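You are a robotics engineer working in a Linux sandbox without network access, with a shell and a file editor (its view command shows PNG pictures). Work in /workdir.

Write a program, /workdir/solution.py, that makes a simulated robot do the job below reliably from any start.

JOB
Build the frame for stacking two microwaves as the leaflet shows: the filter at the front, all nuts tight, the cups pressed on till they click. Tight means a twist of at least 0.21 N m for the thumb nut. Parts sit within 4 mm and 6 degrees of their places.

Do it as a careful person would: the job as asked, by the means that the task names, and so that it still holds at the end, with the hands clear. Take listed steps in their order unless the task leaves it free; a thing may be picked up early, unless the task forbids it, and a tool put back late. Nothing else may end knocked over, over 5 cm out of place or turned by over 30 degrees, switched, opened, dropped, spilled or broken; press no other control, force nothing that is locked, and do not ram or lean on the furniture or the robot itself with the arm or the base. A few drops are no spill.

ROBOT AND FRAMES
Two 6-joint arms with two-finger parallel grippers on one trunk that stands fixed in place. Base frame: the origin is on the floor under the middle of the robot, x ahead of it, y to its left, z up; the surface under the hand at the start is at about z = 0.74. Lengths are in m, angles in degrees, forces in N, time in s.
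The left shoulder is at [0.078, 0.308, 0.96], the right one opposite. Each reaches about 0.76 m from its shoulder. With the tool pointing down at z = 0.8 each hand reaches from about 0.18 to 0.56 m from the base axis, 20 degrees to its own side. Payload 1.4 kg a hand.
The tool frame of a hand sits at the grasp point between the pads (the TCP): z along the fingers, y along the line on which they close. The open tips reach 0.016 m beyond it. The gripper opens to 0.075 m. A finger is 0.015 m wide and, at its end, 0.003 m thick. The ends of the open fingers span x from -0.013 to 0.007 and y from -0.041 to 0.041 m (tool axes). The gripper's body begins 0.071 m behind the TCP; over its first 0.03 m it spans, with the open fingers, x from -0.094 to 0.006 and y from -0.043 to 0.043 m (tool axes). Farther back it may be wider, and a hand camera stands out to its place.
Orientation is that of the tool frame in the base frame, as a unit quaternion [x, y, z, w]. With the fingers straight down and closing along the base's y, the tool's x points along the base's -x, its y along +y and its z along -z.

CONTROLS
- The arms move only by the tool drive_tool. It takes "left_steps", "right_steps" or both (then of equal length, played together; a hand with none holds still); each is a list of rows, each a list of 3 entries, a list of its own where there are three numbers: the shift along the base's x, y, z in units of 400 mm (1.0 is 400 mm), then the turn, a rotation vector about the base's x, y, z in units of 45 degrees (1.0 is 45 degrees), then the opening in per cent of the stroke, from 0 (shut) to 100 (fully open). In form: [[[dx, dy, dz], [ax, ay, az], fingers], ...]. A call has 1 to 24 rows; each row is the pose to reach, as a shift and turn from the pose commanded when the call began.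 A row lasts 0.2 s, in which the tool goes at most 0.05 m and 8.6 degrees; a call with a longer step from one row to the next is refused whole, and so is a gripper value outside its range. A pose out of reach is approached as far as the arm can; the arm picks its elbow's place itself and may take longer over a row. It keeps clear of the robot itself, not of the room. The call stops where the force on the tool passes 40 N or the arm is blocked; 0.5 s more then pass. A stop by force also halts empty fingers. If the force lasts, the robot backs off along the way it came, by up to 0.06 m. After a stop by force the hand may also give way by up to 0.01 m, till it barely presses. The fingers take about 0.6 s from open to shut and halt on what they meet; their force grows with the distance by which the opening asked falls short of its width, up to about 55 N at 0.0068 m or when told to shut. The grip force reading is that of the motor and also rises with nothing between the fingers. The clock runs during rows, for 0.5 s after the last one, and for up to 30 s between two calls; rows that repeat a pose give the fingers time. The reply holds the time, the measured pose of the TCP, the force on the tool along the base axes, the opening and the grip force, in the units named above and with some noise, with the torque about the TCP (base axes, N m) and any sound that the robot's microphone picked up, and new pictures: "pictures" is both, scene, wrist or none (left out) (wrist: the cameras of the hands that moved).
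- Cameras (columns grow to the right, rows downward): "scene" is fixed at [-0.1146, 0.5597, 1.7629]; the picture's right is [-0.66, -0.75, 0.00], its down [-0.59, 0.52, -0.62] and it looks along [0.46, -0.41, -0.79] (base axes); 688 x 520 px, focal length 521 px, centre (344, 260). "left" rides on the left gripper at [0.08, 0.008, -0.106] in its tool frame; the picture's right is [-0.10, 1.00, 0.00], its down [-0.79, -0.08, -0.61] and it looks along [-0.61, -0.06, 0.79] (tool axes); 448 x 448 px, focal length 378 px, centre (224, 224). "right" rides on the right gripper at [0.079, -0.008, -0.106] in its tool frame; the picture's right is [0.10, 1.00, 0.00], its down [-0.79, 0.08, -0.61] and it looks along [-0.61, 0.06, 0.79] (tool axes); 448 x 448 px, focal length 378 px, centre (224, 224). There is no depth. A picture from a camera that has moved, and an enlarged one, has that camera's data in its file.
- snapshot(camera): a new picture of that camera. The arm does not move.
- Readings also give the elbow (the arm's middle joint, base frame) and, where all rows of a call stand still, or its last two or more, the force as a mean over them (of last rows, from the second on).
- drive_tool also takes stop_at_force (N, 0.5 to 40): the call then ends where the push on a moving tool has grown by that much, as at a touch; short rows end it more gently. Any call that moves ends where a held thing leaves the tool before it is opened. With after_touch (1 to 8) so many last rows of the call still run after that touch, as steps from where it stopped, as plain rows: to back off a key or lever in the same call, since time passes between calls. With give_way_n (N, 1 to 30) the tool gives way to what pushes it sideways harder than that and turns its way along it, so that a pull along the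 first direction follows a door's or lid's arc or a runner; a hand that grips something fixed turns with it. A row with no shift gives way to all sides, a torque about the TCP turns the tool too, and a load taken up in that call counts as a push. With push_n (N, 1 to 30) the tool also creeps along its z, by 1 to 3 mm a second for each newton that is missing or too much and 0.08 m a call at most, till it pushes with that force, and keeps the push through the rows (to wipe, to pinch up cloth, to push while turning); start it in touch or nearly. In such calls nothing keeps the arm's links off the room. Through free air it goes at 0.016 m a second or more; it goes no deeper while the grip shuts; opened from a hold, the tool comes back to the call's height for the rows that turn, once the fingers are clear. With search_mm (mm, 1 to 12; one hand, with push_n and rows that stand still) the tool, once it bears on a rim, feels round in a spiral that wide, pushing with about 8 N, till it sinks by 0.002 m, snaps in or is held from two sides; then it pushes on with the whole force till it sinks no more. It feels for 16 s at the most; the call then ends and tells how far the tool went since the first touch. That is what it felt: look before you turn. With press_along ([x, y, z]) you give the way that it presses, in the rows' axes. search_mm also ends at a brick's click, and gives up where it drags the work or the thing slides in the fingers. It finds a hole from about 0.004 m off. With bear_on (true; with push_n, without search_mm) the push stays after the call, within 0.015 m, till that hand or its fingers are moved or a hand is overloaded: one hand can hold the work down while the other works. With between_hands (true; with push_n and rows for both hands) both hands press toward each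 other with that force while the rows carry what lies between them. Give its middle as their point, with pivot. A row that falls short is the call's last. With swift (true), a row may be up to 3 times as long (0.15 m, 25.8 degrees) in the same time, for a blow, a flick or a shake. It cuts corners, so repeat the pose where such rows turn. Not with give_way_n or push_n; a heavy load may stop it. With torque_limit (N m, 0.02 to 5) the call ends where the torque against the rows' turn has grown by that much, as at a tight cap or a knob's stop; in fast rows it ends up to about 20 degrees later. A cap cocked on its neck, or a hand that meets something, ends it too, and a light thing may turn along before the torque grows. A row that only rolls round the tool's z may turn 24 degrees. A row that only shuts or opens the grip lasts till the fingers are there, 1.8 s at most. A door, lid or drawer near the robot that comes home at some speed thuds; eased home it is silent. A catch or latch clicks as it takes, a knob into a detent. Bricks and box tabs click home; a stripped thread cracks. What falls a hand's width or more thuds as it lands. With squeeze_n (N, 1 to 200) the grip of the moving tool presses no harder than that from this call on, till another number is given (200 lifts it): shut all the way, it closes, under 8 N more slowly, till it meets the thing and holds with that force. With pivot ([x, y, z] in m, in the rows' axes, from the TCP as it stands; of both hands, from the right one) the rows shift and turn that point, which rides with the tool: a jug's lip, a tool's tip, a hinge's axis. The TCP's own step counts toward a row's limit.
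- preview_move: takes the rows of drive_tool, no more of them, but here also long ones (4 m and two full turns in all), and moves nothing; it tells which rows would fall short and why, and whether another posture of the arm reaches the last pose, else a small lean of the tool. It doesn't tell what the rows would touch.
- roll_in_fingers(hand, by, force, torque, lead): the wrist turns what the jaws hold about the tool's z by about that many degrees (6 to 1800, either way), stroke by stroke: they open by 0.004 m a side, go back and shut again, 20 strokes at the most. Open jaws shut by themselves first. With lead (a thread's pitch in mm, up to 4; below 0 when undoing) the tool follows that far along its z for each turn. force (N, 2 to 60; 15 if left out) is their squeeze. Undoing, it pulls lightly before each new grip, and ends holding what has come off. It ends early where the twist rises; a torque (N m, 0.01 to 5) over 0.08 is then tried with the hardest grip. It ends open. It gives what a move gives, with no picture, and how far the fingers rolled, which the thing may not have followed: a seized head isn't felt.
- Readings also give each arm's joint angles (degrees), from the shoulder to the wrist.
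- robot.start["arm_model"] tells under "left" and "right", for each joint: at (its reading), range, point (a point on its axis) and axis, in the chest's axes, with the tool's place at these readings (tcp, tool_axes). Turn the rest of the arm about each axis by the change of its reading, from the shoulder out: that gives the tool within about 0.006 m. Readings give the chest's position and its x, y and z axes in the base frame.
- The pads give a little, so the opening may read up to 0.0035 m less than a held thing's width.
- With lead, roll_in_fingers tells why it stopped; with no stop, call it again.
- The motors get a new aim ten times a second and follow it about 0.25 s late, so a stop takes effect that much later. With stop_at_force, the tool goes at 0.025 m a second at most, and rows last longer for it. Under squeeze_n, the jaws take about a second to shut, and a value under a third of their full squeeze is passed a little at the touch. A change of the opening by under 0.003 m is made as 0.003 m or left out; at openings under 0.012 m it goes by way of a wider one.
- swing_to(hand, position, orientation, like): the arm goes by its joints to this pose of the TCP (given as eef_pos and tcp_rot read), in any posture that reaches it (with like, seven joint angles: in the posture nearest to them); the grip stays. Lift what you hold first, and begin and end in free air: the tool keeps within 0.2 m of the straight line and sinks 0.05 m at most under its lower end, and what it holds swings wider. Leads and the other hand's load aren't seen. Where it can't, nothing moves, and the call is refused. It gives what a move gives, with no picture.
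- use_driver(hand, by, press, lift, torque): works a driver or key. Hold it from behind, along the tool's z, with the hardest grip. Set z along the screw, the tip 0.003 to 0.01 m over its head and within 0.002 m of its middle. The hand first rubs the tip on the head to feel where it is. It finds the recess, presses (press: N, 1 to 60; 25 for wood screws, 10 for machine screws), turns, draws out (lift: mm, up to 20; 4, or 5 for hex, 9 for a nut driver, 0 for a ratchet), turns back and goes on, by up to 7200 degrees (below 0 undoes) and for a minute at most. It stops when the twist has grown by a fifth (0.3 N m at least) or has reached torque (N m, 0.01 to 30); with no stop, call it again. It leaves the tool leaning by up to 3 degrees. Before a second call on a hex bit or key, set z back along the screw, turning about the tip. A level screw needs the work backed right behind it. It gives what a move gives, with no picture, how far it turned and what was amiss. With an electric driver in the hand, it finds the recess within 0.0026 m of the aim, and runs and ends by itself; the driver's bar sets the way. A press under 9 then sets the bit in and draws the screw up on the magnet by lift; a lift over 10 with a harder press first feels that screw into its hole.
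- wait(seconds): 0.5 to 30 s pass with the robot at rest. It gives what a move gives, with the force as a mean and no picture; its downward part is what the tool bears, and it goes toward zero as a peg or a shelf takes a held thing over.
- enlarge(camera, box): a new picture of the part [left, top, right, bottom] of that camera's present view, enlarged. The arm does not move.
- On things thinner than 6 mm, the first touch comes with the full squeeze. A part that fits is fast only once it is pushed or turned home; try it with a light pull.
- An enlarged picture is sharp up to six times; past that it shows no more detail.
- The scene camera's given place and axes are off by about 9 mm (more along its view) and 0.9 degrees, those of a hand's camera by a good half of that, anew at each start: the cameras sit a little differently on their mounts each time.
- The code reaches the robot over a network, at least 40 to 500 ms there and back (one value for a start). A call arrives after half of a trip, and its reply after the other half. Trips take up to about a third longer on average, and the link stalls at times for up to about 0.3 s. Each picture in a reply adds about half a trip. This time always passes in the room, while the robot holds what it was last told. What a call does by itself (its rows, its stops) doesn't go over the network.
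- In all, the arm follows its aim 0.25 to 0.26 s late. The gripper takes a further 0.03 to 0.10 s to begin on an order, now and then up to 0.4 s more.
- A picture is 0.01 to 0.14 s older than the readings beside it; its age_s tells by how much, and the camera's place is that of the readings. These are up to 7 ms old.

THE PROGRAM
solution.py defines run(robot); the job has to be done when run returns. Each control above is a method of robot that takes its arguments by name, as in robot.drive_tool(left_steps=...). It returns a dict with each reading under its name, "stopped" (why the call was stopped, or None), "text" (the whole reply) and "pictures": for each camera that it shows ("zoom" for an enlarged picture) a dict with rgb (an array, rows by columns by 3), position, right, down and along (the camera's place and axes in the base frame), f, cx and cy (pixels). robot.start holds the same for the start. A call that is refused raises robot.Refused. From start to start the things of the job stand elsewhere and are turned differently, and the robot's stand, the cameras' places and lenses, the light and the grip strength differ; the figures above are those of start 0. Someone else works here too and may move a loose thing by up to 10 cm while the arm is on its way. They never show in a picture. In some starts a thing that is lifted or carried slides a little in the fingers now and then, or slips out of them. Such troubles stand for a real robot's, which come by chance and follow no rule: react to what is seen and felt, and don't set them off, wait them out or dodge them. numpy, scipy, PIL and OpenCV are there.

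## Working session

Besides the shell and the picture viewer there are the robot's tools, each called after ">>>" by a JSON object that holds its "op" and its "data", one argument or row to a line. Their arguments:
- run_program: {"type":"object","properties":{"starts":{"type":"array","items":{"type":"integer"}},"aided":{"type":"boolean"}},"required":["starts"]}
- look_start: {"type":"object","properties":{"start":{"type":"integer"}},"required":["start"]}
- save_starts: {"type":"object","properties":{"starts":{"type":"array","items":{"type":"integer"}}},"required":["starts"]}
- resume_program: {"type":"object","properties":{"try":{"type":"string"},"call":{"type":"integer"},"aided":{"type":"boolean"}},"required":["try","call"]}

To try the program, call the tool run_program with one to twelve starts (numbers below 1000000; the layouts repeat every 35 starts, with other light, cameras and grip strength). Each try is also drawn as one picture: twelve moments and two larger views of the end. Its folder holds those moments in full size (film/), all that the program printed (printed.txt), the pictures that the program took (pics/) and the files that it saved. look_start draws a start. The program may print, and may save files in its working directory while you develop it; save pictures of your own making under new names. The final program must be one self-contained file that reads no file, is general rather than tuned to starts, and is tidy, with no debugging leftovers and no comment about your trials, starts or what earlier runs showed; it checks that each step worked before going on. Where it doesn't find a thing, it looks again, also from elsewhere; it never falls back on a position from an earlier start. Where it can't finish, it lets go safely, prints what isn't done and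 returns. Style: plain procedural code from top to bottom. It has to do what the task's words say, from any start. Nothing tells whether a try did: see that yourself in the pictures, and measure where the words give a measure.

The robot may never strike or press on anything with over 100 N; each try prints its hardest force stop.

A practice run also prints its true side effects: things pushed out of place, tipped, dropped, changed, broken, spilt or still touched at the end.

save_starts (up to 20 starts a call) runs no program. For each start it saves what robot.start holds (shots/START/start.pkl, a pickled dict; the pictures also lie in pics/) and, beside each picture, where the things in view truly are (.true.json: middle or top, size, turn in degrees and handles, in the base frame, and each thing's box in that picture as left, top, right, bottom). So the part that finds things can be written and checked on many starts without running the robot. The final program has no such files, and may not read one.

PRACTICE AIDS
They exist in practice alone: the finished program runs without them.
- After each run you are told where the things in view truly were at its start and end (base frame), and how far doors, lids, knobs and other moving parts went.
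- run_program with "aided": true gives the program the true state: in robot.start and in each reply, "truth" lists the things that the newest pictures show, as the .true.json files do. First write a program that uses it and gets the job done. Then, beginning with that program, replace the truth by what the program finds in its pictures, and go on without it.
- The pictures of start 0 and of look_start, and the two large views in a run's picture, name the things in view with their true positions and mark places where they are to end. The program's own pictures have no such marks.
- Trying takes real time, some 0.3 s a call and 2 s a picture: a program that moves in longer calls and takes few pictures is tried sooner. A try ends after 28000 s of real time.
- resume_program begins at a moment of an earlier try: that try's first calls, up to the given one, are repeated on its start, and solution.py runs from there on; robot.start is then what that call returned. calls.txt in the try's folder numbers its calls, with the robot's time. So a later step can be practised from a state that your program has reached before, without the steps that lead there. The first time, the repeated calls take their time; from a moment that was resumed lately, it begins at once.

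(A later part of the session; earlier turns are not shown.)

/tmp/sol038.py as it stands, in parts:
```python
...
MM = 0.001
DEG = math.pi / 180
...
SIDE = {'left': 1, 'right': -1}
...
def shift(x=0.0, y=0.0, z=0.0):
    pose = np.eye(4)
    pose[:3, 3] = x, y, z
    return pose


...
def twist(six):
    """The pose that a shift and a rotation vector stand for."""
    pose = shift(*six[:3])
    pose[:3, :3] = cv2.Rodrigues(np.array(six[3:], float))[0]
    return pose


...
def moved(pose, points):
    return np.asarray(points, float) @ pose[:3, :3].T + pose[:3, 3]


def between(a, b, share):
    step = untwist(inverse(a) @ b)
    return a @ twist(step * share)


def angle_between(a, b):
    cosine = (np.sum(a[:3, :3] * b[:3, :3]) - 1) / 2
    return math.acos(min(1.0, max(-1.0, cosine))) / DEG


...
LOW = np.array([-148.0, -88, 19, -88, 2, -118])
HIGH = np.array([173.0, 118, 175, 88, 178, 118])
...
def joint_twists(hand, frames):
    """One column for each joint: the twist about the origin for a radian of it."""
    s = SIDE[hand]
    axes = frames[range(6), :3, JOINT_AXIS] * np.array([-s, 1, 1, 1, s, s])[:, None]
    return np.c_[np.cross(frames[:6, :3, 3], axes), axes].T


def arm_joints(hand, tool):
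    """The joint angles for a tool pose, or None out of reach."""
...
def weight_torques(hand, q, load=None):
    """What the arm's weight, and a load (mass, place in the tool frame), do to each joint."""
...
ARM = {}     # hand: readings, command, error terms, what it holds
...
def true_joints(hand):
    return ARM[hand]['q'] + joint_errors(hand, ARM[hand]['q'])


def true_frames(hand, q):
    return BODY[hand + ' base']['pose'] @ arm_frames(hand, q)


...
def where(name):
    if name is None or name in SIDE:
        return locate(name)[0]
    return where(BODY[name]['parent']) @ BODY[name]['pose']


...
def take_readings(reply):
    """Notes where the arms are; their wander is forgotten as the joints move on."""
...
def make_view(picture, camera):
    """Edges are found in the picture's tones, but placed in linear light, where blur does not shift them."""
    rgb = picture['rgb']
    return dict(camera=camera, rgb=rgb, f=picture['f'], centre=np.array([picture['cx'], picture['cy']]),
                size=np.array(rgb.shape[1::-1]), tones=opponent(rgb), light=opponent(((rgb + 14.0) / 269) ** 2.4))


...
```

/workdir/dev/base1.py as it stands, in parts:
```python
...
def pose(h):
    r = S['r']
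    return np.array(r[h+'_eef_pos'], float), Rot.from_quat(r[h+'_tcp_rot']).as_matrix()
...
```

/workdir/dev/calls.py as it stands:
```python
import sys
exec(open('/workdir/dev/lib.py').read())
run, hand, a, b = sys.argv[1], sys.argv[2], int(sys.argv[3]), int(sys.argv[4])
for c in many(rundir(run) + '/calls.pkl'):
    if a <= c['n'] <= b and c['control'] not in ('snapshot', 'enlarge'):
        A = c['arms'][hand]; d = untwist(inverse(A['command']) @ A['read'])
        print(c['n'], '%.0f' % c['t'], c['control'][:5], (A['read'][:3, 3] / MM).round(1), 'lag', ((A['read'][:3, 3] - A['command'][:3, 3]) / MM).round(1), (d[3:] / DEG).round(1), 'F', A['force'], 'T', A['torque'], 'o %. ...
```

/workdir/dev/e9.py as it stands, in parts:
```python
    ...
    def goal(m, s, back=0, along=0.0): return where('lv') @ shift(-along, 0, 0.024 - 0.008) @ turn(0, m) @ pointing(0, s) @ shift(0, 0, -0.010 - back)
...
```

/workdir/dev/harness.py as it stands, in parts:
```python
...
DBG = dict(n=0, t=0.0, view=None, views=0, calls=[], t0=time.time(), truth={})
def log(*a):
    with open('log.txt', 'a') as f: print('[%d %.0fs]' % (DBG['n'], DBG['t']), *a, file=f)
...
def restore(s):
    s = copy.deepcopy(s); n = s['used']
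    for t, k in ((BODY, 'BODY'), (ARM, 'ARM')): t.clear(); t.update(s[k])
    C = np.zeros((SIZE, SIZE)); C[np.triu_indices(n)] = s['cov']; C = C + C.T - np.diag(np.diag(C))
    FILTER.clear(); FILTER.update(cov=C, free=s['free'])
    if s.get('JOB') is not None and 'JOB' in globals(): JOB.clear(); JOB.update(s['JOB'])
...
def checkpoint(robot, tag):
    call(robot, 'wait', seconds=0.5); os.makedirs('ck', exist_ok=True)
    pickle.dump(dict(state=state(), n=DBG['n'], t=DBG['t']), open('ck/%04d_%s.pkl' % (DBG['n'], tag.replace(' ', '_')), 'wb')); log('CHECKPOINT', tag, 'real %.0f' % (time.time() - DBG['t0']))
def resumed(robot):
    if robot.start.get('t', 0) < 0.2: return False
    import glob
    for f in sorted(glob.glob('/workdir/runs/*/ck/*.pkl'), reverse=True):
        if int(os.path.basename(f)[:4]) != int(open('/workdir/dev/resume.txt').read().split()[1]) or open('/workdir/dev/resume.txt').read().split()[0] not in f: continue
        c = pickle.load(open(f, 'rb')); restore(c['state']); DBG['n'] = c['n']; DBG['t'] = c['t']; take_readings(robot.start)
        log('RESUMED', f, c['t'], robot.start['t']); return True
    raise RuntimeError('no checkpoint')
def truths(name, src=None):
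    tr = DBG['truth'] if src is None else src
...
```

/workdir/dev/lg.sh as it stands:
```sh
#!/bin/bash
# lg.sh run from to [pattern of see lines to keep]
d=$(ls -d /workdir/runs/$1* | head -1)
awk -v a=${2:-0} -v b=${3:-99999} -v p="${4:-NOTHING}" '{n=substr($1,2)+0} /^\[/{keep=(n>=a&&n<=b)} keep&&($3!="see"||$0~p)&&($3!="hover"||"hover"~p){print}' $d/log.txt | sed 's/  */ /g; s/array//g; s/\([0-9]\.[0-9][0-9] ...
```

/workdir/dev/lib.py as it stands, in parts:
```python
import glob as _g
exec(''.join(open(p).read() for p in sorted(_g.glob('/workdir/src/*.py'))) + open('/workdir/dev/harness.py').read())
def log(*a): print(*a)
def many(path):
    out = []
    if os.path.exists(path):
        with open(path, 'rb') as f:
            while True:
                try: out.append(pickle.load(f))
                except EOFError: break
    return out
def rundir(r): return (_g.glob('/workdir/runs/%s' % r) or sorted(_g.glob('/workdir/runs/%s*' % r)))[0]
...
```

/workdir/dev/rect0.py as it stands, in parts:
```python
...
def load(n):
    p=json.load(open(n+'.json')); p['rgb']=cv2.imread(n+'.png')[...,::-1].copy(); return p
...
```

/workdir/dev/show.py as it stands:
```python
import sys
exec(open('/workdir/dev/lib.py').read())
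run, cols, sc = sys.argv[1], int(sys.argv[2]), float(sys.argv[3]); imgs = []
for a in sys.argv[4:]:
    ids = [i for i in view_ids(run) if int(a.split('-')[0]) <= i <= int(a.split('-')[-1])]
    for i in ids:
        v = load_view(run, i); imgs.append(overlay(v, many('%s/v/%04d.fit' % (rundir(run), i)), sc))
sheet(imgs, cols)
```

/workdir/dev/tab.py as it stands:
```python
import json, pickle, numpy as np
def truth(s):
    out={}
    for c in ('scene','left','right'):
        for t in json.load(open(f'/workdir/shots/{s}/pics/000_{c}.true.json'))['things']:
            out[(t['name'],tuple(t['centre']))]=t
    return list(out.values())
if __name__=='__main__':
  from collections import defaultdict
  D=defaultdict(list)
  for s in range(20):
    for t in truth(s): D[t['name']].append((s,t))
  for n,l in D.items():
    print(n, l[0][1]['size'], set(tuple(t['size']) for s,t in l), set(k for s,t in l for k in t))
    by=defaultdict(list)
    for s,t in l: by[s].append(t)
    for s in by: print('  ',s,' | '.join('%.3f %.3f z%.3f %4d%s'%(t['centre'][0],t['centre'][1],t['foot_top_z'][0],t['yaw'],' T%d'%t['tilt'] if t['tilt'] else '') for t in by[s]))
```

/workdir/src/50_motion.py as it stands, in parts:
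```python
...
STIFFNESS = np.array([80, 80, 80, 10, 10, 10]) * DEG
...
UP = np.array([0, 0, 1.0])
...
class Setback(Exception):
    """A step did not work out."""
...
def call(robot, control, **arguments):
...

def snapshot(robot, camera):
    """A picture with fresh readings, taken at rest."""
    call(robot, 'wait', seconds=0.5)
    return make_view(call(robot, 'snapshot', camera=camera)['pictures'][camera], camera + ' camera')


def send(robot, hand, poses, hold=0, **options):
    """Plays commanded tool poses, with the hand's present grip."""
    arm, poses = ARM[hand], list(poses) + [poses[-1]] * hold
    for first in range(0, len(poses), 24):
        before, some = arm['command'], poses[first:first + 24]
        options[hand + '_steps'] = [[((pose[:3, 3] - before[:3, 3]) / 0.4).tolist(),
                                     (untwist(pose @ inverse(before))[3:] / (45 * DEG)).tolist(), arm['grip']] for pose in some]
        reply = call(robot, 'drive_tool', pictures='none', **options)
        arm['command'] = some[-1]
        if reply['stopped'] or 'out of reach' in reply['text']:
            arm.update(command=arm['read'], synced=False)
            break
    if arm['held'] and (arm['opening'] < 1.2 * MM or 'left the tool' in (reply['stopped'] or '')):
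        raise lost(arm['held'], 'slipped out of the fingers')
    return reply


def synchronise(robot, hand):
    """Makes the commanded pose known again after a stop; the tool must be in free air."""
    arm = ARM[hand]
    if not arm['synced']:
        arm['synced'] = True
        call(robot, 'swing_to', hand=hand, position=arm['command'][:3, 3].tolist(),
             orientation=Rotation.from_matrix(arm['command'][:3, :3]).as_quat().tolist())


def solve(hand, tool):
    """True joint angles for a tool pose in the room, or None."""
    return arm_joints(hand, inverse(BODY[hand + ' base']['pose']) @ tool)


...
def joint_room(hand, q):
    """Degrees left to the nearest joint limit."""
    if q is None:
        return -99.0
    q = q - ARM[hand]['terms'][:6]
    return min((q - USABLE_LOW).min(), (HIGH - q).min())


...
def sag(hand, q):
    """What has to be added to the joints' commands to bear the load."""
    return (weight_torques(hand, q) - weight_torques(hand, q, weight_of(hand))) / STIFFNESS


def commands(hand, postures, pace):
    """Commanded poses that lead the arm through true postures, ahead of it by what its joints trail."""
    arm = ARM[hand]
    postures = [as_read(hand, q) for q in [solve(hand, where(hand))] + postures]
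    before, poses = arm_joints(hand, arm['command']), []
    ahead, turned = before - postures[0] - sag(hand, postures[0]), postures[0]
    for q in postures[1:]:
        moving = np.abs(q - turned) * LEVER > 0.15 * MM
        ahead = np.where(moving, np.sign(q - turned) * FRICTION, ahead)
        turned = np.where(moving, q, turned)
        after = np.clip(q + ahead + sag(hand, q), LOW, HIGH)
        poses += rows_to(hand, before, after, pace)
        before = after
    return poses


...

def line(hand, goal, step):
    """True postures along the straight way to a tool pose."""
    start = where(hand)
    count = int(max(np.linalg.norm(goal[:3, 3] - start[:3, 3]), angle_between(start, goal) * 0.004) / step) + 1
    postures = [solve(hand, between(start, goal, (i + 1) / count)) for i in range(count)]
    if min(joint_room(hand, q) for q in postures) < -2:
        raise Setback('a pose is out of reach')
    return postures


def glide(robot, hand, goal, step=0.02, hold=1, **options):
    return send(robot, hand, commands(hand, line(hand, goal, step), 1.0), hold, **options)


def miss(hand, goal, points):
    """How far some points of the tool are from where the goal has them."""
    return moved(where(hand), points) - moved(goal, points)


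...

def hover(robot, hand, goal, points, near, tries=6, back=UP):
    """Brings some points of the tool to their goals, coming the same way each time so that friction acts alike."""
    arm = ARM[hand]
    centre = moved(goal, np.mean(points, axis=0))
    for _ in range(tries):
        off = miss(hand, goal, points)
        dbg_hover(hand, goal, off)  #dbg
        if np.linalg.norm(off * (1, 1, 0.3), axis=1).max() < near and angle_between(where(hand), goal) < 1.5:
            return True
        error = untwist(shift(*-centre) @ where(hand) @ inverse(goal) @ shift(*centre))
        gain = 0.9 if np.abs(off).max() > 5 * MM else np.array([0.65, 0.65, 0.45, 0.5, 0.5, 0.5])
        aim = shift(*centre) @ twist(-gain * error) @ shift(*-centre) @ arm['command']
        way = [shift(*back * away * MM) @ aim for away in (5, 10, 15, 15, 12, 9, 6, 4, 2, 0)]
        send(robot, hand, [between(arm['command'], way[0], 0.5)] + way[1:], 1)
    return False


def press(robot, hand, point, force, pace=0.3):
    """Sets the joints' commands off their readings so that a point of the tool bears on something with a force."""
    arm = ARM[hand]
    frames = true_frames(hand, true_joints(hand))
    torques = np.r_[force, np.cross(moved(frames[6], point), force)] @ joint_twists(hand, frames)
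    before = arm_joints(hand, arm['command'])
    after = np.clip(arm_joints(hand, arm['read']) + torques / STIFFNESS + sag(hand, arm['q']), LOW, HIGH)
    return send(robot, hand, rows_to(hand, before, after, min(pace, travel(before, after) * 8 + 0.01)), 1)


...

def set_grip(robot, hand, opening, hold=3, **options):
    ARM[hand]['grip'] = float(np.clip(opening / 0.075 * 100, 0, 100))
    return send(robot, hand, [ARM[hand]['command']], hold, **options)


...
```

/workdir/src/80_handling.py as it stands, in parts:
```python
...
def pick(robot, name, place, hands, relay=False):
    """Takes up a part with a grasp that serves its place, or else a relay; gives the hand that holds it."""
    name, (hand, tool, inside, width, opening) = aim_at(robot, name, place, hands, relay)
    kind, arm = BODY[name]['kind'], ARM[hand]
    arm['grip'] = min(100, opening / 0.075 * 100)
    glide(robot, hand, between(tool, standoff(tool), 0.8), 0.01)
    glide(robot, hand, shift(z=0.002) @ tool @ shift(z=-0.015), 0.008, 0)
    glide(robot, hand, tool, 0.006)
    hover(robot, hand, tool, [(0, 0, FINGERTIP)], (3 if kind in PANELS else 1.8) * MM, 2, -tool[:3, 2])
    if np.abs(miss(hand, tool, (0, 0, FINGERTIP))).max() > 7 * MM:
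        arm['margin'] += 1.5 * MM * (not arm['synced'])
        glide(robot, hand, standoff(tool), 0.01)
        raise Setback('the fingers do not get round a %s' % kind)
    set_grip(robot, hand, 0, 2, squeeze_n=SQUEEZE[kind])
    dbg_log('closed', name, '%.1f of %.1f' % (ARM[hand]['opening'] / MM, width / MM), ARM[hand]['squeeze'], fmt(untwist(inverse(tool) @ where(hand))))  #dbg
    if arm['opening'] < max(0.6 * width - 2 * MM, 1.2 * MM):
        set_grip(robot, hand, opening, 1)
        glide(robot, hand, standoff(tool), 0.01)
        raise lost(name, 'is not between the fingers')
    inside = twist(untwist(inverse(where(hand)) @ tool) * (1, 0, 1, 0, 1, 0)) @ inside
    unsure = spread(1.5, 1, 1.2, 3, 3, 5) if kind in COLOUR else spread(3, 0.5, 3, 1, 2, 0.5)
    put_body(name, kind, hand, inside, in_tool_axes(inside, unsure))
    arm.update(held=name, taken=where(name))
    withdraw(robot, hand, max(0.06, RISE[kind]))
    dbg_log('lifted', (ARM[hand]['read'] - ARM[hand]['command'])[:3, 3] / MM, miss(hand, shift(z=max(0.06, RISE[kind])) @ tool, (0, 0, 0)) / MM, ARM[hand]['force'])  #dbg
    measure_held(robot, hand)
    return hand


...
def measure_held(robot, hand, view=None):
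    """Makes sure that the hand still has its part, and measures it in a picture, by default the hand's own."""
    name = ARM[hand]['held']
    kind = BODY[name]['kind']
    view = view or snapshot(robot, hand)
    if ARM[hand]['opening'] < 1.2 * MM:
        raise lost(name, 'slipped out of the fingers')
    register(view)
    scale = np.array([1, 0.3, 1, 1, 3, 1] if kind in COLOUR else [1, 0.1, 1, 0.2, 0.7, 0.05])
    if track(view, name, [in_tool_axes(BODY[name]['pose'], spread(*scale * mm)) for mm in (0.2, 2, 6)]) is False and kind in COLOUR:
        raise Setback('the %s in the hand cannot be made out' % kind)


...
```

```bash
cd /workdir; dev/lg.sh 038_start16 668 700 "rail" | cut -c1-140; python3 dev/calls.py 038_start16 right 676 692 | cut -c1-140; python3 dev/show.py 038_start16 3 1.0 684 691 695 699
```

```text
[669 1070s] see 0669 left rail 2 OK sup 0.96 n 244 sur 1.2 (-0.10 0.03 -0.05 | -0.02 0.19 0.00) rank 0
[669 1070s] at [[-1.8, -1.1, 38.0], [-1.8, -0.2, 38.6]] [ 0.9 -0.2 -4. ]
[673 1076s] see 0673 left rail 2 OK sup 0.98 n 242 sur 1.6 (-0.13 -0.05 0.22 | -0.01 -0.15 -0.03) rank 0
[673 1076s] at [[1.3, 0.3, 27.7], [1.3, -0.3, 28.0]] [2.1 0.7 1. ]
[676 1080s] see 0676 left rail 2 OK sup 0.97 n 242 sur 3.3 (0.05 0.19 -0.74 | -0.00 0.11 -0.01) rank 0
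[676 1080s] at [[0.1, 0.2, 18.5], [0.1, -0.3, 18.8]] [-0.5 -0.7 -3.3]
[679 1083s] see 0679 left rail 2 OK sup 0.95 n 243 sur 1.8 (0.18 -0.13 0.36 | -0.07 0.05 0.03) rank 0
[679 1083s] at [[-0.9, 0.3, 4.9], [-0.9, -0.1, 5.4]] [-0.8 0.1 0.7]
[682 1090s] see 0682 left rail 2 OK sup 0.95 n 245 sur 3.5 (0.13 -0.06 0.20 | 0.00 -0.50 -0.01) rank 0
[682 1090s] at [[-0.8, 0.0, 5.1], [-0.8, -0.1, 5.6]] [-1.4 0.3 2.3]
[685 1096s] see 0685 left rail 2 OK sup 0.95 n 243 sur 4.2 (-0.02 -0.16 0.73 | -0.02 -0.38 -0.02) rank 0
[685 1096s] at [[-0.7, -0.9, 5.4], [-0.8, 0.8, 6.5]] [3.5 0.6 3.5]
[691 1108s] FOLLOW 0.49 0.52 n 514 (-0.53 -3.89 1.04 | -0.02 0.01 0.14)
[691 1108s] FOLLOW 0.49 0.68 n 505 (-0.47 -4.09 1.17 | -0.04 -0.00 0.11)
[691 1108s] see 0691 left rail 2 OK sup 0.97 n 288 sur 5.5 (-1.06 -1.93 4.53 | 1.00 -0.03 0.09) 
[691 1108s] see 0691 left rail 2 OK sup 0.96 n 284 sur 0.8 (-0.01 0.15 0.27 | 0.16 -0.02 0.03) rank 0
[691 1108s] SEATED? rail 2 True [[-1.0, -1.9, 4.6], [-1.0, -1.3, 4.8]] 1.16
[691 1108s] SETBACK a rail does not sit in its place
[695 1116s] see 0695 right rail 2 OK sup 0.93 n 257 sur 3.0 (0.15 0.96 0.92 | 0.27 -0.02 0.13) 
[698 1119s] see 0698 right rail 2 OK sup 0.98 n 247 sur 3.2 (-0.13 0.26 -0.39 | 0.18 0.03 -0.13) 
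[698 1119s] grasp rail 2 1 0.3 ('right', 'steep 2', 45, 'lean 0', ([13., 0., 4.]), ([ 10., 32., 105., 44., 88., 10.]))
677 1082 drive [ 382.3 -232.6  815.1] lag [  3.8  -0.  -18.1] [ 0.2 -1.5 -0.5] F [-0.9  0.7  1.5] T [-0.06, 0.12, 0.04] o 45.0 54.5
678 1083 wait [ 382.4 -232.6  815.1] lag [ 5.5 -0.2  3.9] [ 0.5 -1.7  0.2] F [-0.8  0.1  0.7] T [-0.03, 0.0, 0.02] o 45.0 53.8
680 1089 drive [ 382.6 -232.8  815. ] lag [ 5.7 -0.4  3.8] [-0.2 -1.2  0.1] F [-1.4 -0.5  2.9] T [0.04, -0.33, -0.02] o 45.0 53.9
681 1090 wait [ 382.5 -232.8  815. ] lag [ 5.6 -0.4  3.8] [-0.1 -1.2  0.1] F [-1.4  0.3  2.3] T [0.0, -0.24, -0.03] o 45.0 53.7
683 1096 drive [ 382.8 -232.5  815. ] lag [ 5.9 -0.1  3.8] [-0.6 -1.1 -0.4] F [ 5.  -0.1  2.9] T [0.02, 0.05, 0.06] o 45.0 54.5
684 1096 wait [ 382.6 -232.7  814.9] lag [ 5.7 -0.3  3.7] [-0.5 -1.  -0.4] F [3.5 0.6 3.5] T [0.01, 0.17, 0.07] o 45.0 53.7
686 1102 drive [ 382.6 -232.9  815.2] lag [ 5.7 -0.5  4. ] [-1.  -0.6 -0.4] F [ 4.6 -0.6  2.4] T [0.03, 0.41, 0.07] o 45.0 54.4
687 1103 drive [ 382.5 -233.4  815.2] lag [ 5.6 -1.   4. ] [-1.2 -0.7 -0.3] F [ 1.  -0.1  0. ] T [0.01, 0.21, -0.01] o 45.0 53.9
688 1105 drive [ 382.6 -233.5  815.3] lag [ 0.  -0.6  0.1] [-0.2 -0.   0.1] F [ 0.2  0.5 -0.6] T [0.01, -0.05, 0.0] o 56.7 0.2
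689 1107 drive [ 382.7 -235.6  874.1] lag [ 0.1 -2.7 58.9] [-0.1  0.2  0.3] F [ 0.2  0.9 -1.4] T [0.02, -0.02, -0.08] o 56.7 0.0
690 1108 wait [ 382.7 -235.6  874.1] lag [-2.6 -0.1 -6.3] [-0.   1.  -0.1] F [-0.4  0.6 -1.4] T [-0.02, -0.02, -0.01] o 56.7 0.1
692 1113 drive [ 383.  -235.6  874.5] lag [-2.3 -0.1 -5.9] [-0.   0.9 -0.1] F [ 1.2  0.4 -0.8] T [-0.02, 0.03, -0.03] o 56.7 0.1
```

View /workdir/m.png

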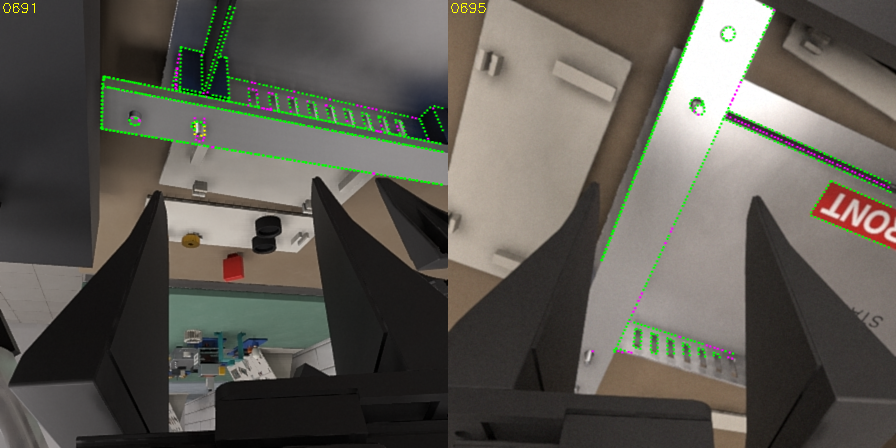

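```bash
cd /workdir; dev/lg.sh 038_start16 1750 1800 "stop|rail|plate" | cut -c1-130 | head -40; dev/lg.sh 038_start16 1925 1965 "stop|rail" | cut -c1-130 | tail -14;  python3 dev/show.py 038_start16 3 1.0 1766 1902-1912 1948
```

```text
[1750 3184s] see 1750 left stop 2 OK sup 0.96 n 131 sur 1.3 (-3.12 -0.42 -5.10 | -0.84 -3.92 0.47) new ['1.00', '0.95', '0.92', '0
[1750 3184s] grasp stop 2 2 4.2 ('left', 'steep 23', 37, 'lean 0', ([ 5., 0., 20.]), ([-60., 4., 151., 10., 109., 49.]))
[1756 3199s] closed stop 2 37.5 of 37.4 21.6 (0.65 -0.18 1.21 | -0.01 0.29 -0.01)
[1757 3200s] lifted [-0.16 -3.62 -4.00] [ 1.35 -0.38 -0.73 ] [-0.7 -0.5 -1.6]
[1759 3202s] see 1759 left stop 2 OK sup 0.80 n 142 sur 0.7 (-0.69 0.04 -0.44 | 0.01 -0.57 -0.21) rank 0
[1762 3208s] see 1762 left rail 1 OK sup 0.76 n 114 sur 1.9 (-0.39 0.53 -0.07 | 0.05 0.09 0.02) 
[1762 3208s] see 1762 left stop 2 OK sup 0.87 n 143 sur 0.7 (-1.01 -0.17 -0.65 | 0.45 -0.84 -0.25) rank 1
[1766 3212s] see 1766 left rail 1 OK sup 0.83 n 112 sur 1.5 (-0.05 0.22 0.00 | 0.02 0.02 0.04) 
[1766 3212s] see 1766 left stop 2 OK sup 0.77 n 138 sur 0.3 (-0.06 -0.05 -0.06 | -0.01 -0.03 -0.00) rank 0
[1766 3212s] at [[0.5, 0.5, 20.5]] [ 0.7 -0.1 -0.3]
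[1771 3226s] at [[3.7, -0.5, 9.7]] [-0.2 -0.7 1.4]
[1772 3231s] at [[4.8, -0.5, 9.8]] [ 3. -0.8 3.8]
[1773 3236s] at [[6.7, -0.4, 9.9]] [ 4.1 -1.5 2.9]
[1777 3240s] see 1777 left rail 1 OK sup 0.84 n 112 sur 2.4 (-0.05 0.62 0.05 | 0.04 0.02 0.05) 
[1777 3240s] see 1777 left stop 2 OK sup 0.86 n 138 sur 0.5 (-0.06 -0.01 -0.01 | 0.12 0.00 -0.00) rank 0
[1777 3240s] at [[1.1, -1.4, 21.1]] [ 2.1 -1.3 -0.6]
[1784 3259s] at [[3.0, -0.2, 9.0]] [ 0.7 -1. 4.1]
[1785 3264s] at [[6.1, 0.0, 9.5]] [ 5.4 -2.9 6. ]
[1786 3270s] at [[8.3, 0.2, 9.6]] [ 4.1 -1.6 5.2]
[1790 3273s] see 1790 left rail 1 OK sup 0.81 n 113 sur 3.2 (0.01 0.81 0.13 | 0.07 0.01 0.08) 
[1790 3273s] see 1790 left stop 2 OK sup 0.79 n 138 sur 1.8 (-0.62 -0.11 0.28 | 0.10 0.04 3.54) rank 1
[1790 3273s] at [[1.2, -0.0, 20.3]] [ 3.1 -1.5 0. ]
[1792 3278s] at [[1.6, 0.9, 9.9]] [ 3.5 -1.3 3. ]
[1793 3284s] at [[4.5, 1.0, 10.0]] [3.1 0.5 0.7]
[1794 3289s] at [[7.7, 0.9, 10.3]] [ 6.2 -0.4 2.5]
[1798 3293s] see 1798 left rail 1 OK sup 0.96 n 105 sur 1.8 (-0.20 -0.38 -0.11 | -0.04 0.04 -0.03) 
[1798 3293s] see 1798 left stop 2 OK sup 0.83 n 138 sur 0.8 (-0.14 -0.01 -0.08 | 0.16 -0.11 -0.27) rank 0
[1798 3293s] at [[0.9, 0.5, 17.0]] [-0.9 0.4 -0.7]
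[1941 3627s] see 1941 right stop 1 OK sup 0.73 n 128 sur 0.6 (-0.17 -0.28 -0.28 | 0.55 1.25 -0.41) rank 0
[1944 3632s] see 1944 right rail 2 OK sup 0.94 n 84 sur 4.1 (-0.44 -1.08 0.05 | -0.12 0.10 -0.12) 
[1944 3632s] see 1944 right stop 1 OK sup 0.78 n 130 sur 0.6 (-0.14 -0.13 -3.56 | -0.40 -0.74 -0.36) rank 2
[1948 3636s] see 1948 right rail 2 OK sup 0.97 n 80 sur 1.7 (-0.36 0.06 0.10 | 0.01 0.06 0.05) 
[1948 3636s] see 1948 right stop 1 OK sup 0.80 n 131 sur 0.5 (0.06 0.03 -0.05 | 0.06 -0.11 0.21) rank 0
[1948 3636s] at [[2.1, -1.2, 22.5]] [0.5 0.2 0.3]
[1955 3655s] at [[-1.2, -0.7, 6.0]] [-0.5 0.2 1.3]
[1956 3657s] at [[-1.2, -0.5, 1.6]] [-0.1 0.3 2.8]
[1962 3664s] see 1962 right rail 2 OK sup 1.00 n 36 sur 1.7 (-0.26 0.47 0.03 | 0.05 0.03 0.03) 
[1962 3664s] see 1962 right stop 1 OK sup 0.98 n 99 sur 1.1 (-0.64 0.04 0.64 | 0.29 -1.89 0.75) 
[1962 3664s] see 1962 right stop 1 OK sup 0.99 n 96 sur 0.4 (-0.05 -0.03 0.08 | -0.07 -0.06 -0.07) rank 0
[1962 3664s] SEATED? stop 1 True [[-0.8, -0.8, 1.9]] 1.74
[1963 3666s] CHECKPOINT 20 stop real 3689
[1964 3669s] ALL DONE
```

View /workdir/m.png

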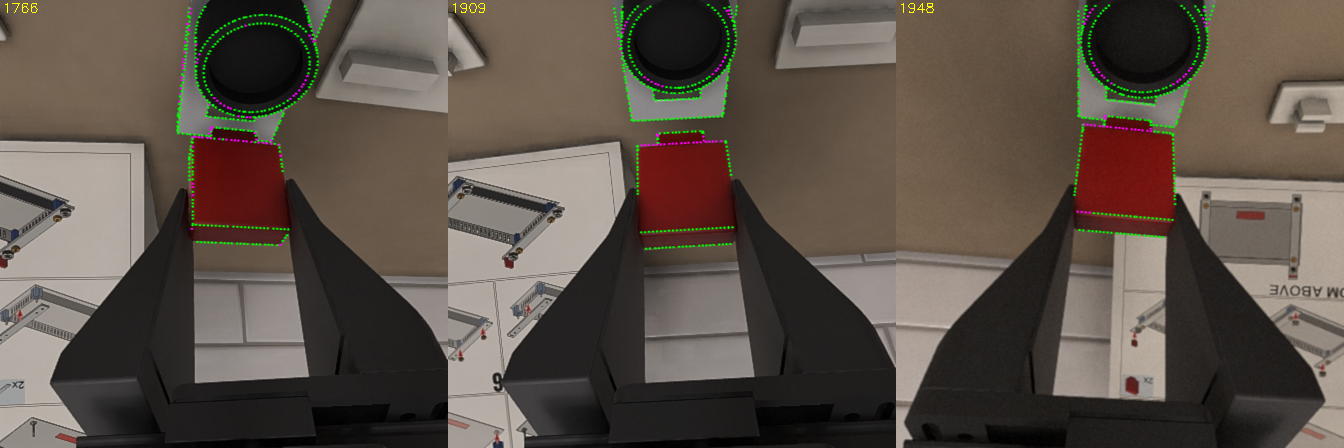

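```bash
cd /workdir; cat > dev/t32.py <<'EOF'
import sys
exec(open('/workdir/dev/lib.py').read())
for run in sys.argv[1:]:
    C = many(rundir(run) + '/calls.pkl')
    for h in SIDE:
        R = []
        for a, b in zip(C[:-1], C[1:]):
            if b['control'] == 'wait' and a['control'] == 'drive_tool' and h + '_steps' in a['args'] and not a['arms'][h]['held'] and 'stopped' not in a['text']:
                st = a['args'][h + '_steps']
                if len(st) < 5: continue
                c0 = a['arms'][h]['command']
                P = [shift(*np.array(r[0]) * .4) @ shift(*c0[:3, 3]) @ twist(np.r_[0, 0, 0, np.array(r[1]) * 45 * DEG]) @ shift(*-c0[:3, 3]) @ c0 for r in st[-5:]]
                Q = [arm_joints(h, p) for p in P]
                if any(q is None for q in Q): continue
                qr = arm_joints(h, b['arms'][h]['read']); d = Q[-1] - Q[0]
                R.append((d, Q[-1] - qr, weight_torques(h, qr)))
        R = np.array(R); out = ''
        for j in range(6):
            m = np.abs(R[:, 0, j]) > 2; X = np.c_[np.sign(R[m, 0, j]), np.ones(m.sum()), R[m, 2, j] - R[m, 2, j].mean()]
            w = np.linalg.lstsq(X, R[m, 1, j], rcond=None)[0]; res = R[m, 1, j] - X @ w
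            out += ' | %.2f %+.2f %+.2f s%.2f' % (*w, res.std())
        print(run[4:], h[0], len(R), out)
EOF
python3 dev/t32.py 038_start16 038_start5 038_start7 038_start3 034_start0 034_start8 034_start12
```

```text
start16 l 116  | 0.08 -0.00 +0.00 s0.24 | 0.59 -0.11 +0.02 s0.39 | 0.34 -0.25 +0.13 s0.74 | 0.23 +0.16 -0.66 s0.48 | 0.33 +0.12 -0.02 s0.18 | 0.38 -0.02 -0.00 s0.21
start16 r 75  | 0.14 +0.05 +0.00 s0.23 | 0.63 -0.06 -0.05 s0.35 | 0.38 +0.06 +0.13 s0.53 | 0.27 -0.08 -0.03 s0.37 | 0.25 +0.05 -0.49 s0.12 | 0.28 +0.14 -0.00 s0.50
start5 l 91  | 0.11 -0.00 +0.00 s0.20 | 0.53 -0.03 +0.00 s0.33 | 0.40 +0.01 -0.03 s0.50 | 0.48 -0.19 +0.07 s0.55 | 0.42 +0.01 -0.31 s0.15 | 0.78 -0.41 -0.00 s0.92
start5 r 72  | 0.11 +0.01 +0.00 s0.22 | 0.66 +0.08 +0.02 s0.35 | 0.48 -0.23 -0.19 s0.66 | 0.32 +0.13 +0.12 s0.54 | 0.29 +0.01 -0.09 s0.15 | 0.40 +0.16 -0.00 s0.62
start7 l 63  | 0.14 -0.06 +0.00 s0.15 | 0.52 -0.05 +0.03 s0.29 | 0.41 -0.16 +0.01 s0.38 | 0.21 +0.07 -0.25 s0.30 | 0.33 -0.02 -0.20 s0.10 | 0.27 -0.05 +0.00 s0.21
start7 r 67  | 0.10 -0.01 +0.00 s0.16 | 0.61 -0.13 +0.02 s0.34 | 0.35 +0.04 +0.06 s0.53 | 0.46 +0.00 +0.35 s0.35 | 0.24 -0.12 -1.09 s0.13 | 0.22 +0.10 -0.00 s0.21
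start3 l 45  | 0.19 +0.00 +0.00 s0.23 | 1.06 -0.01 -0.06 s0.51 | 0.28 -0.35 -0.45 s1.06 | -0.01 -0.03 -0.50 s0.66 | 0.33 -0.01 -0.32 s0.11 | 0.31 +0.06 -0.00 s0.20
start3 r 45  | 0.06 +0.02 +0.00 s0.20 | 0.56 -0.08 +0.03 s0.47 | 0.16 -0.13 -0.41 s0.85 | 0.33 -0.00 +0.12 s0.56 | 0.28 +0.05 -0.34 s0.15 | 0.28 -0.03 +0.00 s0.18
start0 l 26  | 21.61 +6.29 +0.00 s13.76 | 18.98 +6.24 -3.21 s12.96 | 20.46 -0.74 -12.96 s16.58 | 19.66 -0.78 -3.74 s10.33 | 12.58 +2.52 -59.41 s7.71 | 12.95 +9.30 +0.00 s65.40
start0 r 18  | 26.31 -1.82 +0.00 s21.58 | 21.03 +4.60 -5.52 s15.02 | 20.44 +7.15 -5.27 s18.08 | 21.02 -1.65 -9.72 s17.19 | 18.29 +5.94 +1.14 s12.97 | 36.75 +1.57 -0.00 s31.11
start8 l 12  | 25.47 +4.36 +0.00 s28.87 | 25.51 +5.40 -2.13 s21.13 | 27.55 +11.46 -3.59 s22.49 | 8.24 +5.01 -24.09 s13.25 | 15.34 +1.76 -11.54 s6.19 | 44.20 +1.08 +0.00 s28.39
start8 r 26  | 58.15 +17.36 +0.00 s66.83 | 31.99 -24.80 +7.09 s17.10 | 37.49 +7.85 +16.38 s16.65 | 29.78 -19.95 +37.10 s18.75 | 7.59 +8.69 -26.07 s20.80 | 76.58 -37.06 +0.00 s53.53
start12 l 17  | 41.63 +13.63 +0.00 s31.73 | 25.92 +7.23 +0.22 s17.17 | 17.55 +1.36 -6.82 s21.16 | 23.05 -2.69 -12.77 s24.51 | 20.63 +3.75 -43.03 s12.85 | 36.99 +3.12 -0.00 s27.72
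start12 r 30  | 57.48 +22.70 +0.00 s62.06 | 19.52 -19.92 +3.92 s29.03 | 22.30 +11.61 -19.25 s22.96 | 28.34 -21.29 +52.59 s24.92 | 9.32 +7.63 +65.13 s24.81 | 26.92 -40.24 +0.00 s88.58
```

```bash
cd /workdir; python3 - <<'EOF'
import re
def sub(path, old, new):
    s = open(path).read(); assert s.count(old) == 1, (path, old, s.count(old)); open(path, 'w').write(s.replace(old, new))
m = 'src/50_motion.py'
sub(m, '''def snapshot(robot, camera):
    """A picture with fresh readings, taken at rest."""
    call(robot, 'wait', seconds=0.5)
    return make_view(call(robot, 'snapshot', camera=camera)['pictures'][camera], camera + ' camera')


def send(robot, hand, poses, hold=0, **options):''', '''def send(robot, hand, poses, hold=0, pictures='none', **options):''')
sub(m, "reply = call(robot, 'drive_tool', pictures='none', **options)", "reply = call(robot, 'drive_tool', pictures=pictures, **options)")
sub(m, '''def synchronise(robot, hand):''', '''def snapshot(robot, hand):
    """A picture by a hand's camera, with fresh readings, taken at rest."""
    return make_view(send(robot, hand, [ARM[hand]['command']], pictures='wrist')['pictures'][hand], hand + ' camera')


def synchronise(robot, hand):''')
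sub(m, '''def commands(hand, postures, pace):
    """Commanded poses that lead the arm through true postures, ahead of it by what its joints trail."""''', '''def bearing(hand, point, force):
    """What has to be added to the joints' commands for a point of the tool to bear on something with a force."""
    frames = true_frames(hand, true_joints(hand))
    return np.r_[force, np.cross(moved(frames[6], point), force)] @ joint_twists(hand, frames) / STIFFNESS


def commands(hand, postures, pace, extras=None):
    """Commanded poses that lead the arm through true postures, ahead of it by what its joints trail and by some extras."""''')
sub(m, '''    for q in postures[1:]:
        moving''', '''    for q, extra in zip(postures[1:], extras or [0.0] * len(postures)):
        moving''')
sub(m, "after = np.clip(q + ahead + sag(hand, q), LOW, HIGH)", "after = np.clip(q + ahead + sag(hand, q) + extra, LOW, HIGH)")
sub(m, '''def line(hand, goal, step):
    """True postures along the straight way to a tool pose."""
    start = where(hand)
    count = int(max(np.linalg.norm(goal[:3, 3] - start[:3, 3]), angle_between(start, goal) * 0.004) / step) + 1
    postures = [solve(hand, between(start, goal, (i + 1) / count)) for i in range(count)]
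    if min(joint_room(hand, q) for q in postures) < -2:
        raise Setback('a pose is out of reach')
    return postures


def glide(robot, hand, goal, step=0.02, hold=1, **options):
    return send(robot, hand, commands(hand, line(hand, goal, step), 1.0), hold, **options)
''', '''def line(start, goal, step):
    """Poses along the straight way to a goal."""
    count = int(max(np.linalg.norm(goal[:3, 3] - start[:3, 3]), angle_between(start, goal) * 0.004) / step) + 1
    return [between(start, goal, (i + 1) / count) for i in range(count)]


def postures_for(hand, tools):
    postures = [solve(hand, tool) for tool in tools]
    if min(joint_room(hand, q) for q in postures) < -2:
        raise Setback('a pose is out of reach')
    return postures


def glide(robot, hand, goal, step=0.02, hold=1):
    return send(robot, hand, commands(hand, postures_for(hand, line(where(hand), goal, step)), 1.0), hold)
''')
sub(m, '''def hover(robot, hand, goal, points, near, tries=6, back=UP):''', '''def hover(robot, hand, goal, points, near, tries=4, back=UP):''')
sub(m, '''    for _ in range(tries):
        off = miss(hand, goal, points)''', '''    for attempt in range(tries):
        off = miss(hand, goal, points)''')
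sub(m, "axis=1).max() < near and", "axis=1).max() < near * (1 + attempt / 5) and")
sub(m, '''        way = [shift(*back * away * MM) @ aim for away in (5, 10, 15, 15, 12, 9, 6, 4, 2, 0)]
        send(robot, hand, [between(arm['command'], way[0], 0.5)] + way[1:], 1)''', '''        way = [shift(*back * away * MM) @ aim for away in (15, 15, 11, 7, 4, 2, 0)]
        send(robot, hand, line(arm['command'], way[0], 0.01) + way[1:], 1)''')
sub(m, '''    frames = true_frames(hand, true_joints(hand))
    torques = np.r_[force, np.cross(moved(frames[6], point), force)] @ joint_twists(hand, frames)
    before = arm_joints(hand, arm['command'])
    after = np.clip(arm_joints(hand, arm['read']) + torques / STIFFNESS + sag(hand, arm['q']), LOW, HIGH)''', '''    before = arm_joints(hand, arm['command'])
    after = np.clip(arm_joints(hand, arm['read']) + bearing(hand, point, force) + sag(hand, arm['q']), LOW, HIGH)''')
sub(m, '''def set_grip(robot, hand, opening, hold=3, **options):
    ARM[hand]['grip'] = float(np.clip(opening / 0.075 * 100, 0, 100))
    return send(robot, hand, [ARM[hand]['command']], hold, **options)
''', '''def want_opening(hand, opening):
    """Sets the opening that the next rows ask for."""
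    ARM[hand]['grip'] = float(np.clip(opening / 0.075 * 100, 0, 100))


def set_grip(robot, hand, opening, hold=0, **options):
    want_opening(hand, opening)
    return send(robot, hand, [ARM[hand]['command']], hold, **options)
''')
sub('src/80_handling.py', "    arm['grip'] = min(100, opening / 0.075 * 100)\n", "    want_opening(hand, opening)\n")
sub('src/80_handling.py', '''    view = view or snapshot(robot, hand)
    if ARM[hand]['opening'] < 1.2 * MM:''', '''    view = view or snapshot(robot, hand)
    if ARM[hand]['opening'] < 1.2 * MM:''')
h = 'dev/harness.py'
s = open(h).read()
a = s.index("    for f in sorted(glob.glob('/workdir/runs/*/ck"); b = s.index("        log('RESUMED'")
s = s[:a] + '''    for f in sorted(glob.glob('/workdir/runs/*/ck/*.pkl'), reverse=True):
        if '_t%d_' % round(robot.start['t'] * 10) not in f and ('_t' in os.path.basename(f)[4:6] or not f.startswith('/workdir/runs/038')): continue
        c = pickle.load(open(f, 'rb'))
        if abs(c['t'] - robot.start['t']) > 0.3 or any(np.abs(a['read'][:3, 3] - robot.start[h + '_eef_pos']).max() > 0.003 for h, a in c['state']['ARM'].items()): continue
        restore(c['state']); DBG['n'] = c['n']; DBG['t'] = c['t']; take_readings(robot.start)
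''' + s[b:]
s = s.replace("open('ck/%04d_%s.pkl' % (DBG['n'], tag.replace(' ', '_')), 'wb')", "open('ck/%04d_t%d_%s.pkl' % (DBG['n'], round(DBG['t'] * 10), tag.replace(' ', '_')), 'wb')")
open(h, 'w').write(s)
EOF
grep -n "set_grip(" src/*.py; grep -n "line(" src/*.py; ls runs/038_start16/ck runs/038_start5/ck runs/038_start3/ck
```

```text
src/50_motion.py:280:def set_grip(robot, hand, opening, hold=0, **options):
src/80_handling.py:113:            set_grip(robot, hand, choice[4], 0)
src/80_handling.py:137:    set_grip(robot, hand, 0, 2, squeeze_n=SQUEEZE[kind])
src/80_handling.py:140:        set_grip(robot, hand, opening, 1)
src/80_handling.py:207:    set_grip(robot, hand, arm['opening'] + 0.012, 1)
src/87_nuts.py:58:    set_grip(robot, hand, NUT_OPENING, 0)
src/87_nuts.py:73:        set_grip(robot, hand, 0, 0, squeeze_n=16 if height > 2 * MM else 42)
src/87_nuts.py:77:            set_grip(robot, hand, 0, 1, squeeze_n=42)
src/87_nuts.py:80:                set_grip(robot, hand, NUT_OPENING, 0)
src/87_nuts.py:83:        set_grip(robot, hand, NUT_OPENING, 0)
src/88_cups.py:19:    set_grip(robot, hand, 0, 0, squeeze_n=30)
src/20_shapes.py:16:def outline(corners):
src/20_shapes.py:21:    return outline([(x[0], y[0], z), (x[1], y[0], z), (x[1], y[1], z), (x[0], y[1], z)])
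src/20_shapes.py:93:            edges += outline([(x - 4, y, -14.75), (x + 4, y, -14.75), (x + 4, y, 14.75), (x - 4, y, 14.75)])
src/50_motion.py:218:def line(start, goal, step):
src/50_motion.py:232:    return send(robot, hand, commands(hand, postures_for(hand, line(where(hand), goal, step)), 1.0), hold)
src/50_motion.py:258:        send(robot, hand, line(arm['command'], way[0], 0.01) + way[1:], 1)
runs/038_start16/ck:
0105_surveyed.pkl
0133_1_pillar.pkl
0170_2_pillar.pkl
0213_3_pillar.pkl
0247_4_pillar.pkl
0311_5_long_vent.pkl
0359_6_short_vent.pkl
0448_7_short_vent.pkl
0575_8_filter.pkl
0635_9_rail.pkl
0738_10_rail.pkl
0845_11_nut.pkl
1314_12_nut.pkl
1428_13_nut.pkl
1552_14_nut.pkl
1602_15_cup.pkl
1646_16_cup.pkl
1688_17_cup.pkl
1745_18_cup.pkl
1927_19_stop.pkl
1963_20_stop.pkl

runs/038_start3/ck:
0111_surveyed.pkl
0173_1_pillar.pkl
0208_2_pillar.pkl
0239_3_pillar.pkl
0300_4_pillar.pkl

runs/038_start5/ck:
0111_surveyed.pkl
0242_1_pillar.pkl
0270_2_pillar.pkl
0305_3_pillar.pkl
0335_4_pillar.pkl
0379_5_long_vent.pkl
0427_6_short_vent.pkl
0480_7_short_vent.pkl
0640_8_filter.pkl
0749_9_rail.pkl
0805_10_rail.pkl
1037_11_nut.pkl
1183_12_nut.pkl
1323_13_nut.pkl
```

```bash
cd /workdir; grep -h "closed" runs/03[78]*/log.txt | awk '{print $4,$5,$6,$7,$8,$9}' | sed 's/ [0-9] / /' | sort | awk '{k=$1; if($2=="vent"){k=$1$2; $2=$3; $4=$5}; a[k]=a[k]" "$2"/"$4} END{for(k in a) print k, a[k]}' | cut -c1-400; dev/lg.sh 038_start16 1688 1715 "cup" | cut -c1-150;  python3 dev/show.py 038_start16 4 0.8 1699-1712
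```

```text
pillar  39.6/40.0 39.6/40.0 39.6/40.0 39.7/40.0 39.7/40.0 39.7/40.0 39.7/40.0 39.7/40.0 39.7/40.0 39.8/40.0 39.8/40.0 39.8/40.0 39.8/40.0 39.8/40.0 39.8/40.0 39.8/40.0 39.9/40.0 42.3/49.0
nut  14.8/27.6 28.7/27.6 28.8/27.6 28.8/28.6 28.8/28.6 29.1/28.6 29.3/28.6 29.3/28.6 29.5/27.6
shortvent  2.2/3.0 2.4/3.0 2.4/3.0 2.5/3.0 2.5/3.0 2.5/3.0
rail  44.8/45.0 44.8/45.0 44.8/45.0 45.0/45.0 45.0/45.0 45.0/45.0
longvent  2.6/3.0 2.6/3.0 2.6/3.0 2.6/3.0 2.6/3.0 2.6/3.0 2.6/3.0 2.6/3.0 2.7/3.0 2.7/3.0 2.8/3.0
cup  33.5/38.6 34.4/38.6 34.4/38.6 35.7/38.6
filter  2.1/3.0 2.2/3.0 2.2/3.0
stop  13.2/13.2 35.4/35.2 35.7/35.2 37.5/37.4
[1688 3093s] CHECKPOINT 17 cup real 3180
[1688 3093s] grasp cup 2 24 0.7 ('right', 'steep 7', 39, 'lean 0', ([ 0., -0., 13.]), ([-40., 54., 77., 53., 85., 53.]))
[1692 3098s] see 1692 right cup 2 OK sup 0.83 n 158 sur 0.5 (1.03 -0.66 1.42 | 1.11 1.13 -1.77) new ['1.07', '0.94'] share 1.00 seen 1.00 beside 0.00
[1692 3098s] grasp cup 2 24 0.7 ('right', 'steep 0', 39, 'lean 0', ([ 0., -0., 13.]), ([-38., 51., 82., 48., 91., 52.]))
[1696 3107s] closed cup 2 35.7 of 38.6 2.6 (2.25 -0.41 1.89 | -0.10 0.40 0.41)
[1697 3109s] lifted [-2.37 0.76 -9.29] [-0.02 1.84 -4.45] [ 0.7 -0.3 -0.1]
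[1699 3110s] see 1699 right cup 2 OK sup 0.72 n 149 sur 0.9 (-0.15 0.30 -1.00 | -0.62 -0.50 -0.15) rank 0
[1702 3115s] see 1702 right cup 2 OK sup 0.80 n 147 sur 0.5 (-0.14 0.09 -0.25 | -0.01 0.06 0.14) rank 0
[1706 3119s] see 1706 right cup 2 BAD sup 0.39 n 140 sur 0.8 (0.06 -0.09 0.22 | 0.34 0.33 0.04) rank 0
[1706 3119s] SETBACK the cup in the hand cannot be made out
[1709 3122s] see 1709 right cup 2 OK sup 0.78 n 158 sur 1.0 (0.12 -0.11 0.18 | 0.31 0.45 -0.08) rank 0
[1713 3126s] see 1713 right cup 2 BAD sup 0.46 n 142 sur 0.6 (0.03 -0.06 0.17 | -0.00 -0.10 -0.07) rank 0
[1713 3126s] SETBACK the cup in the hand cannot be made out
```

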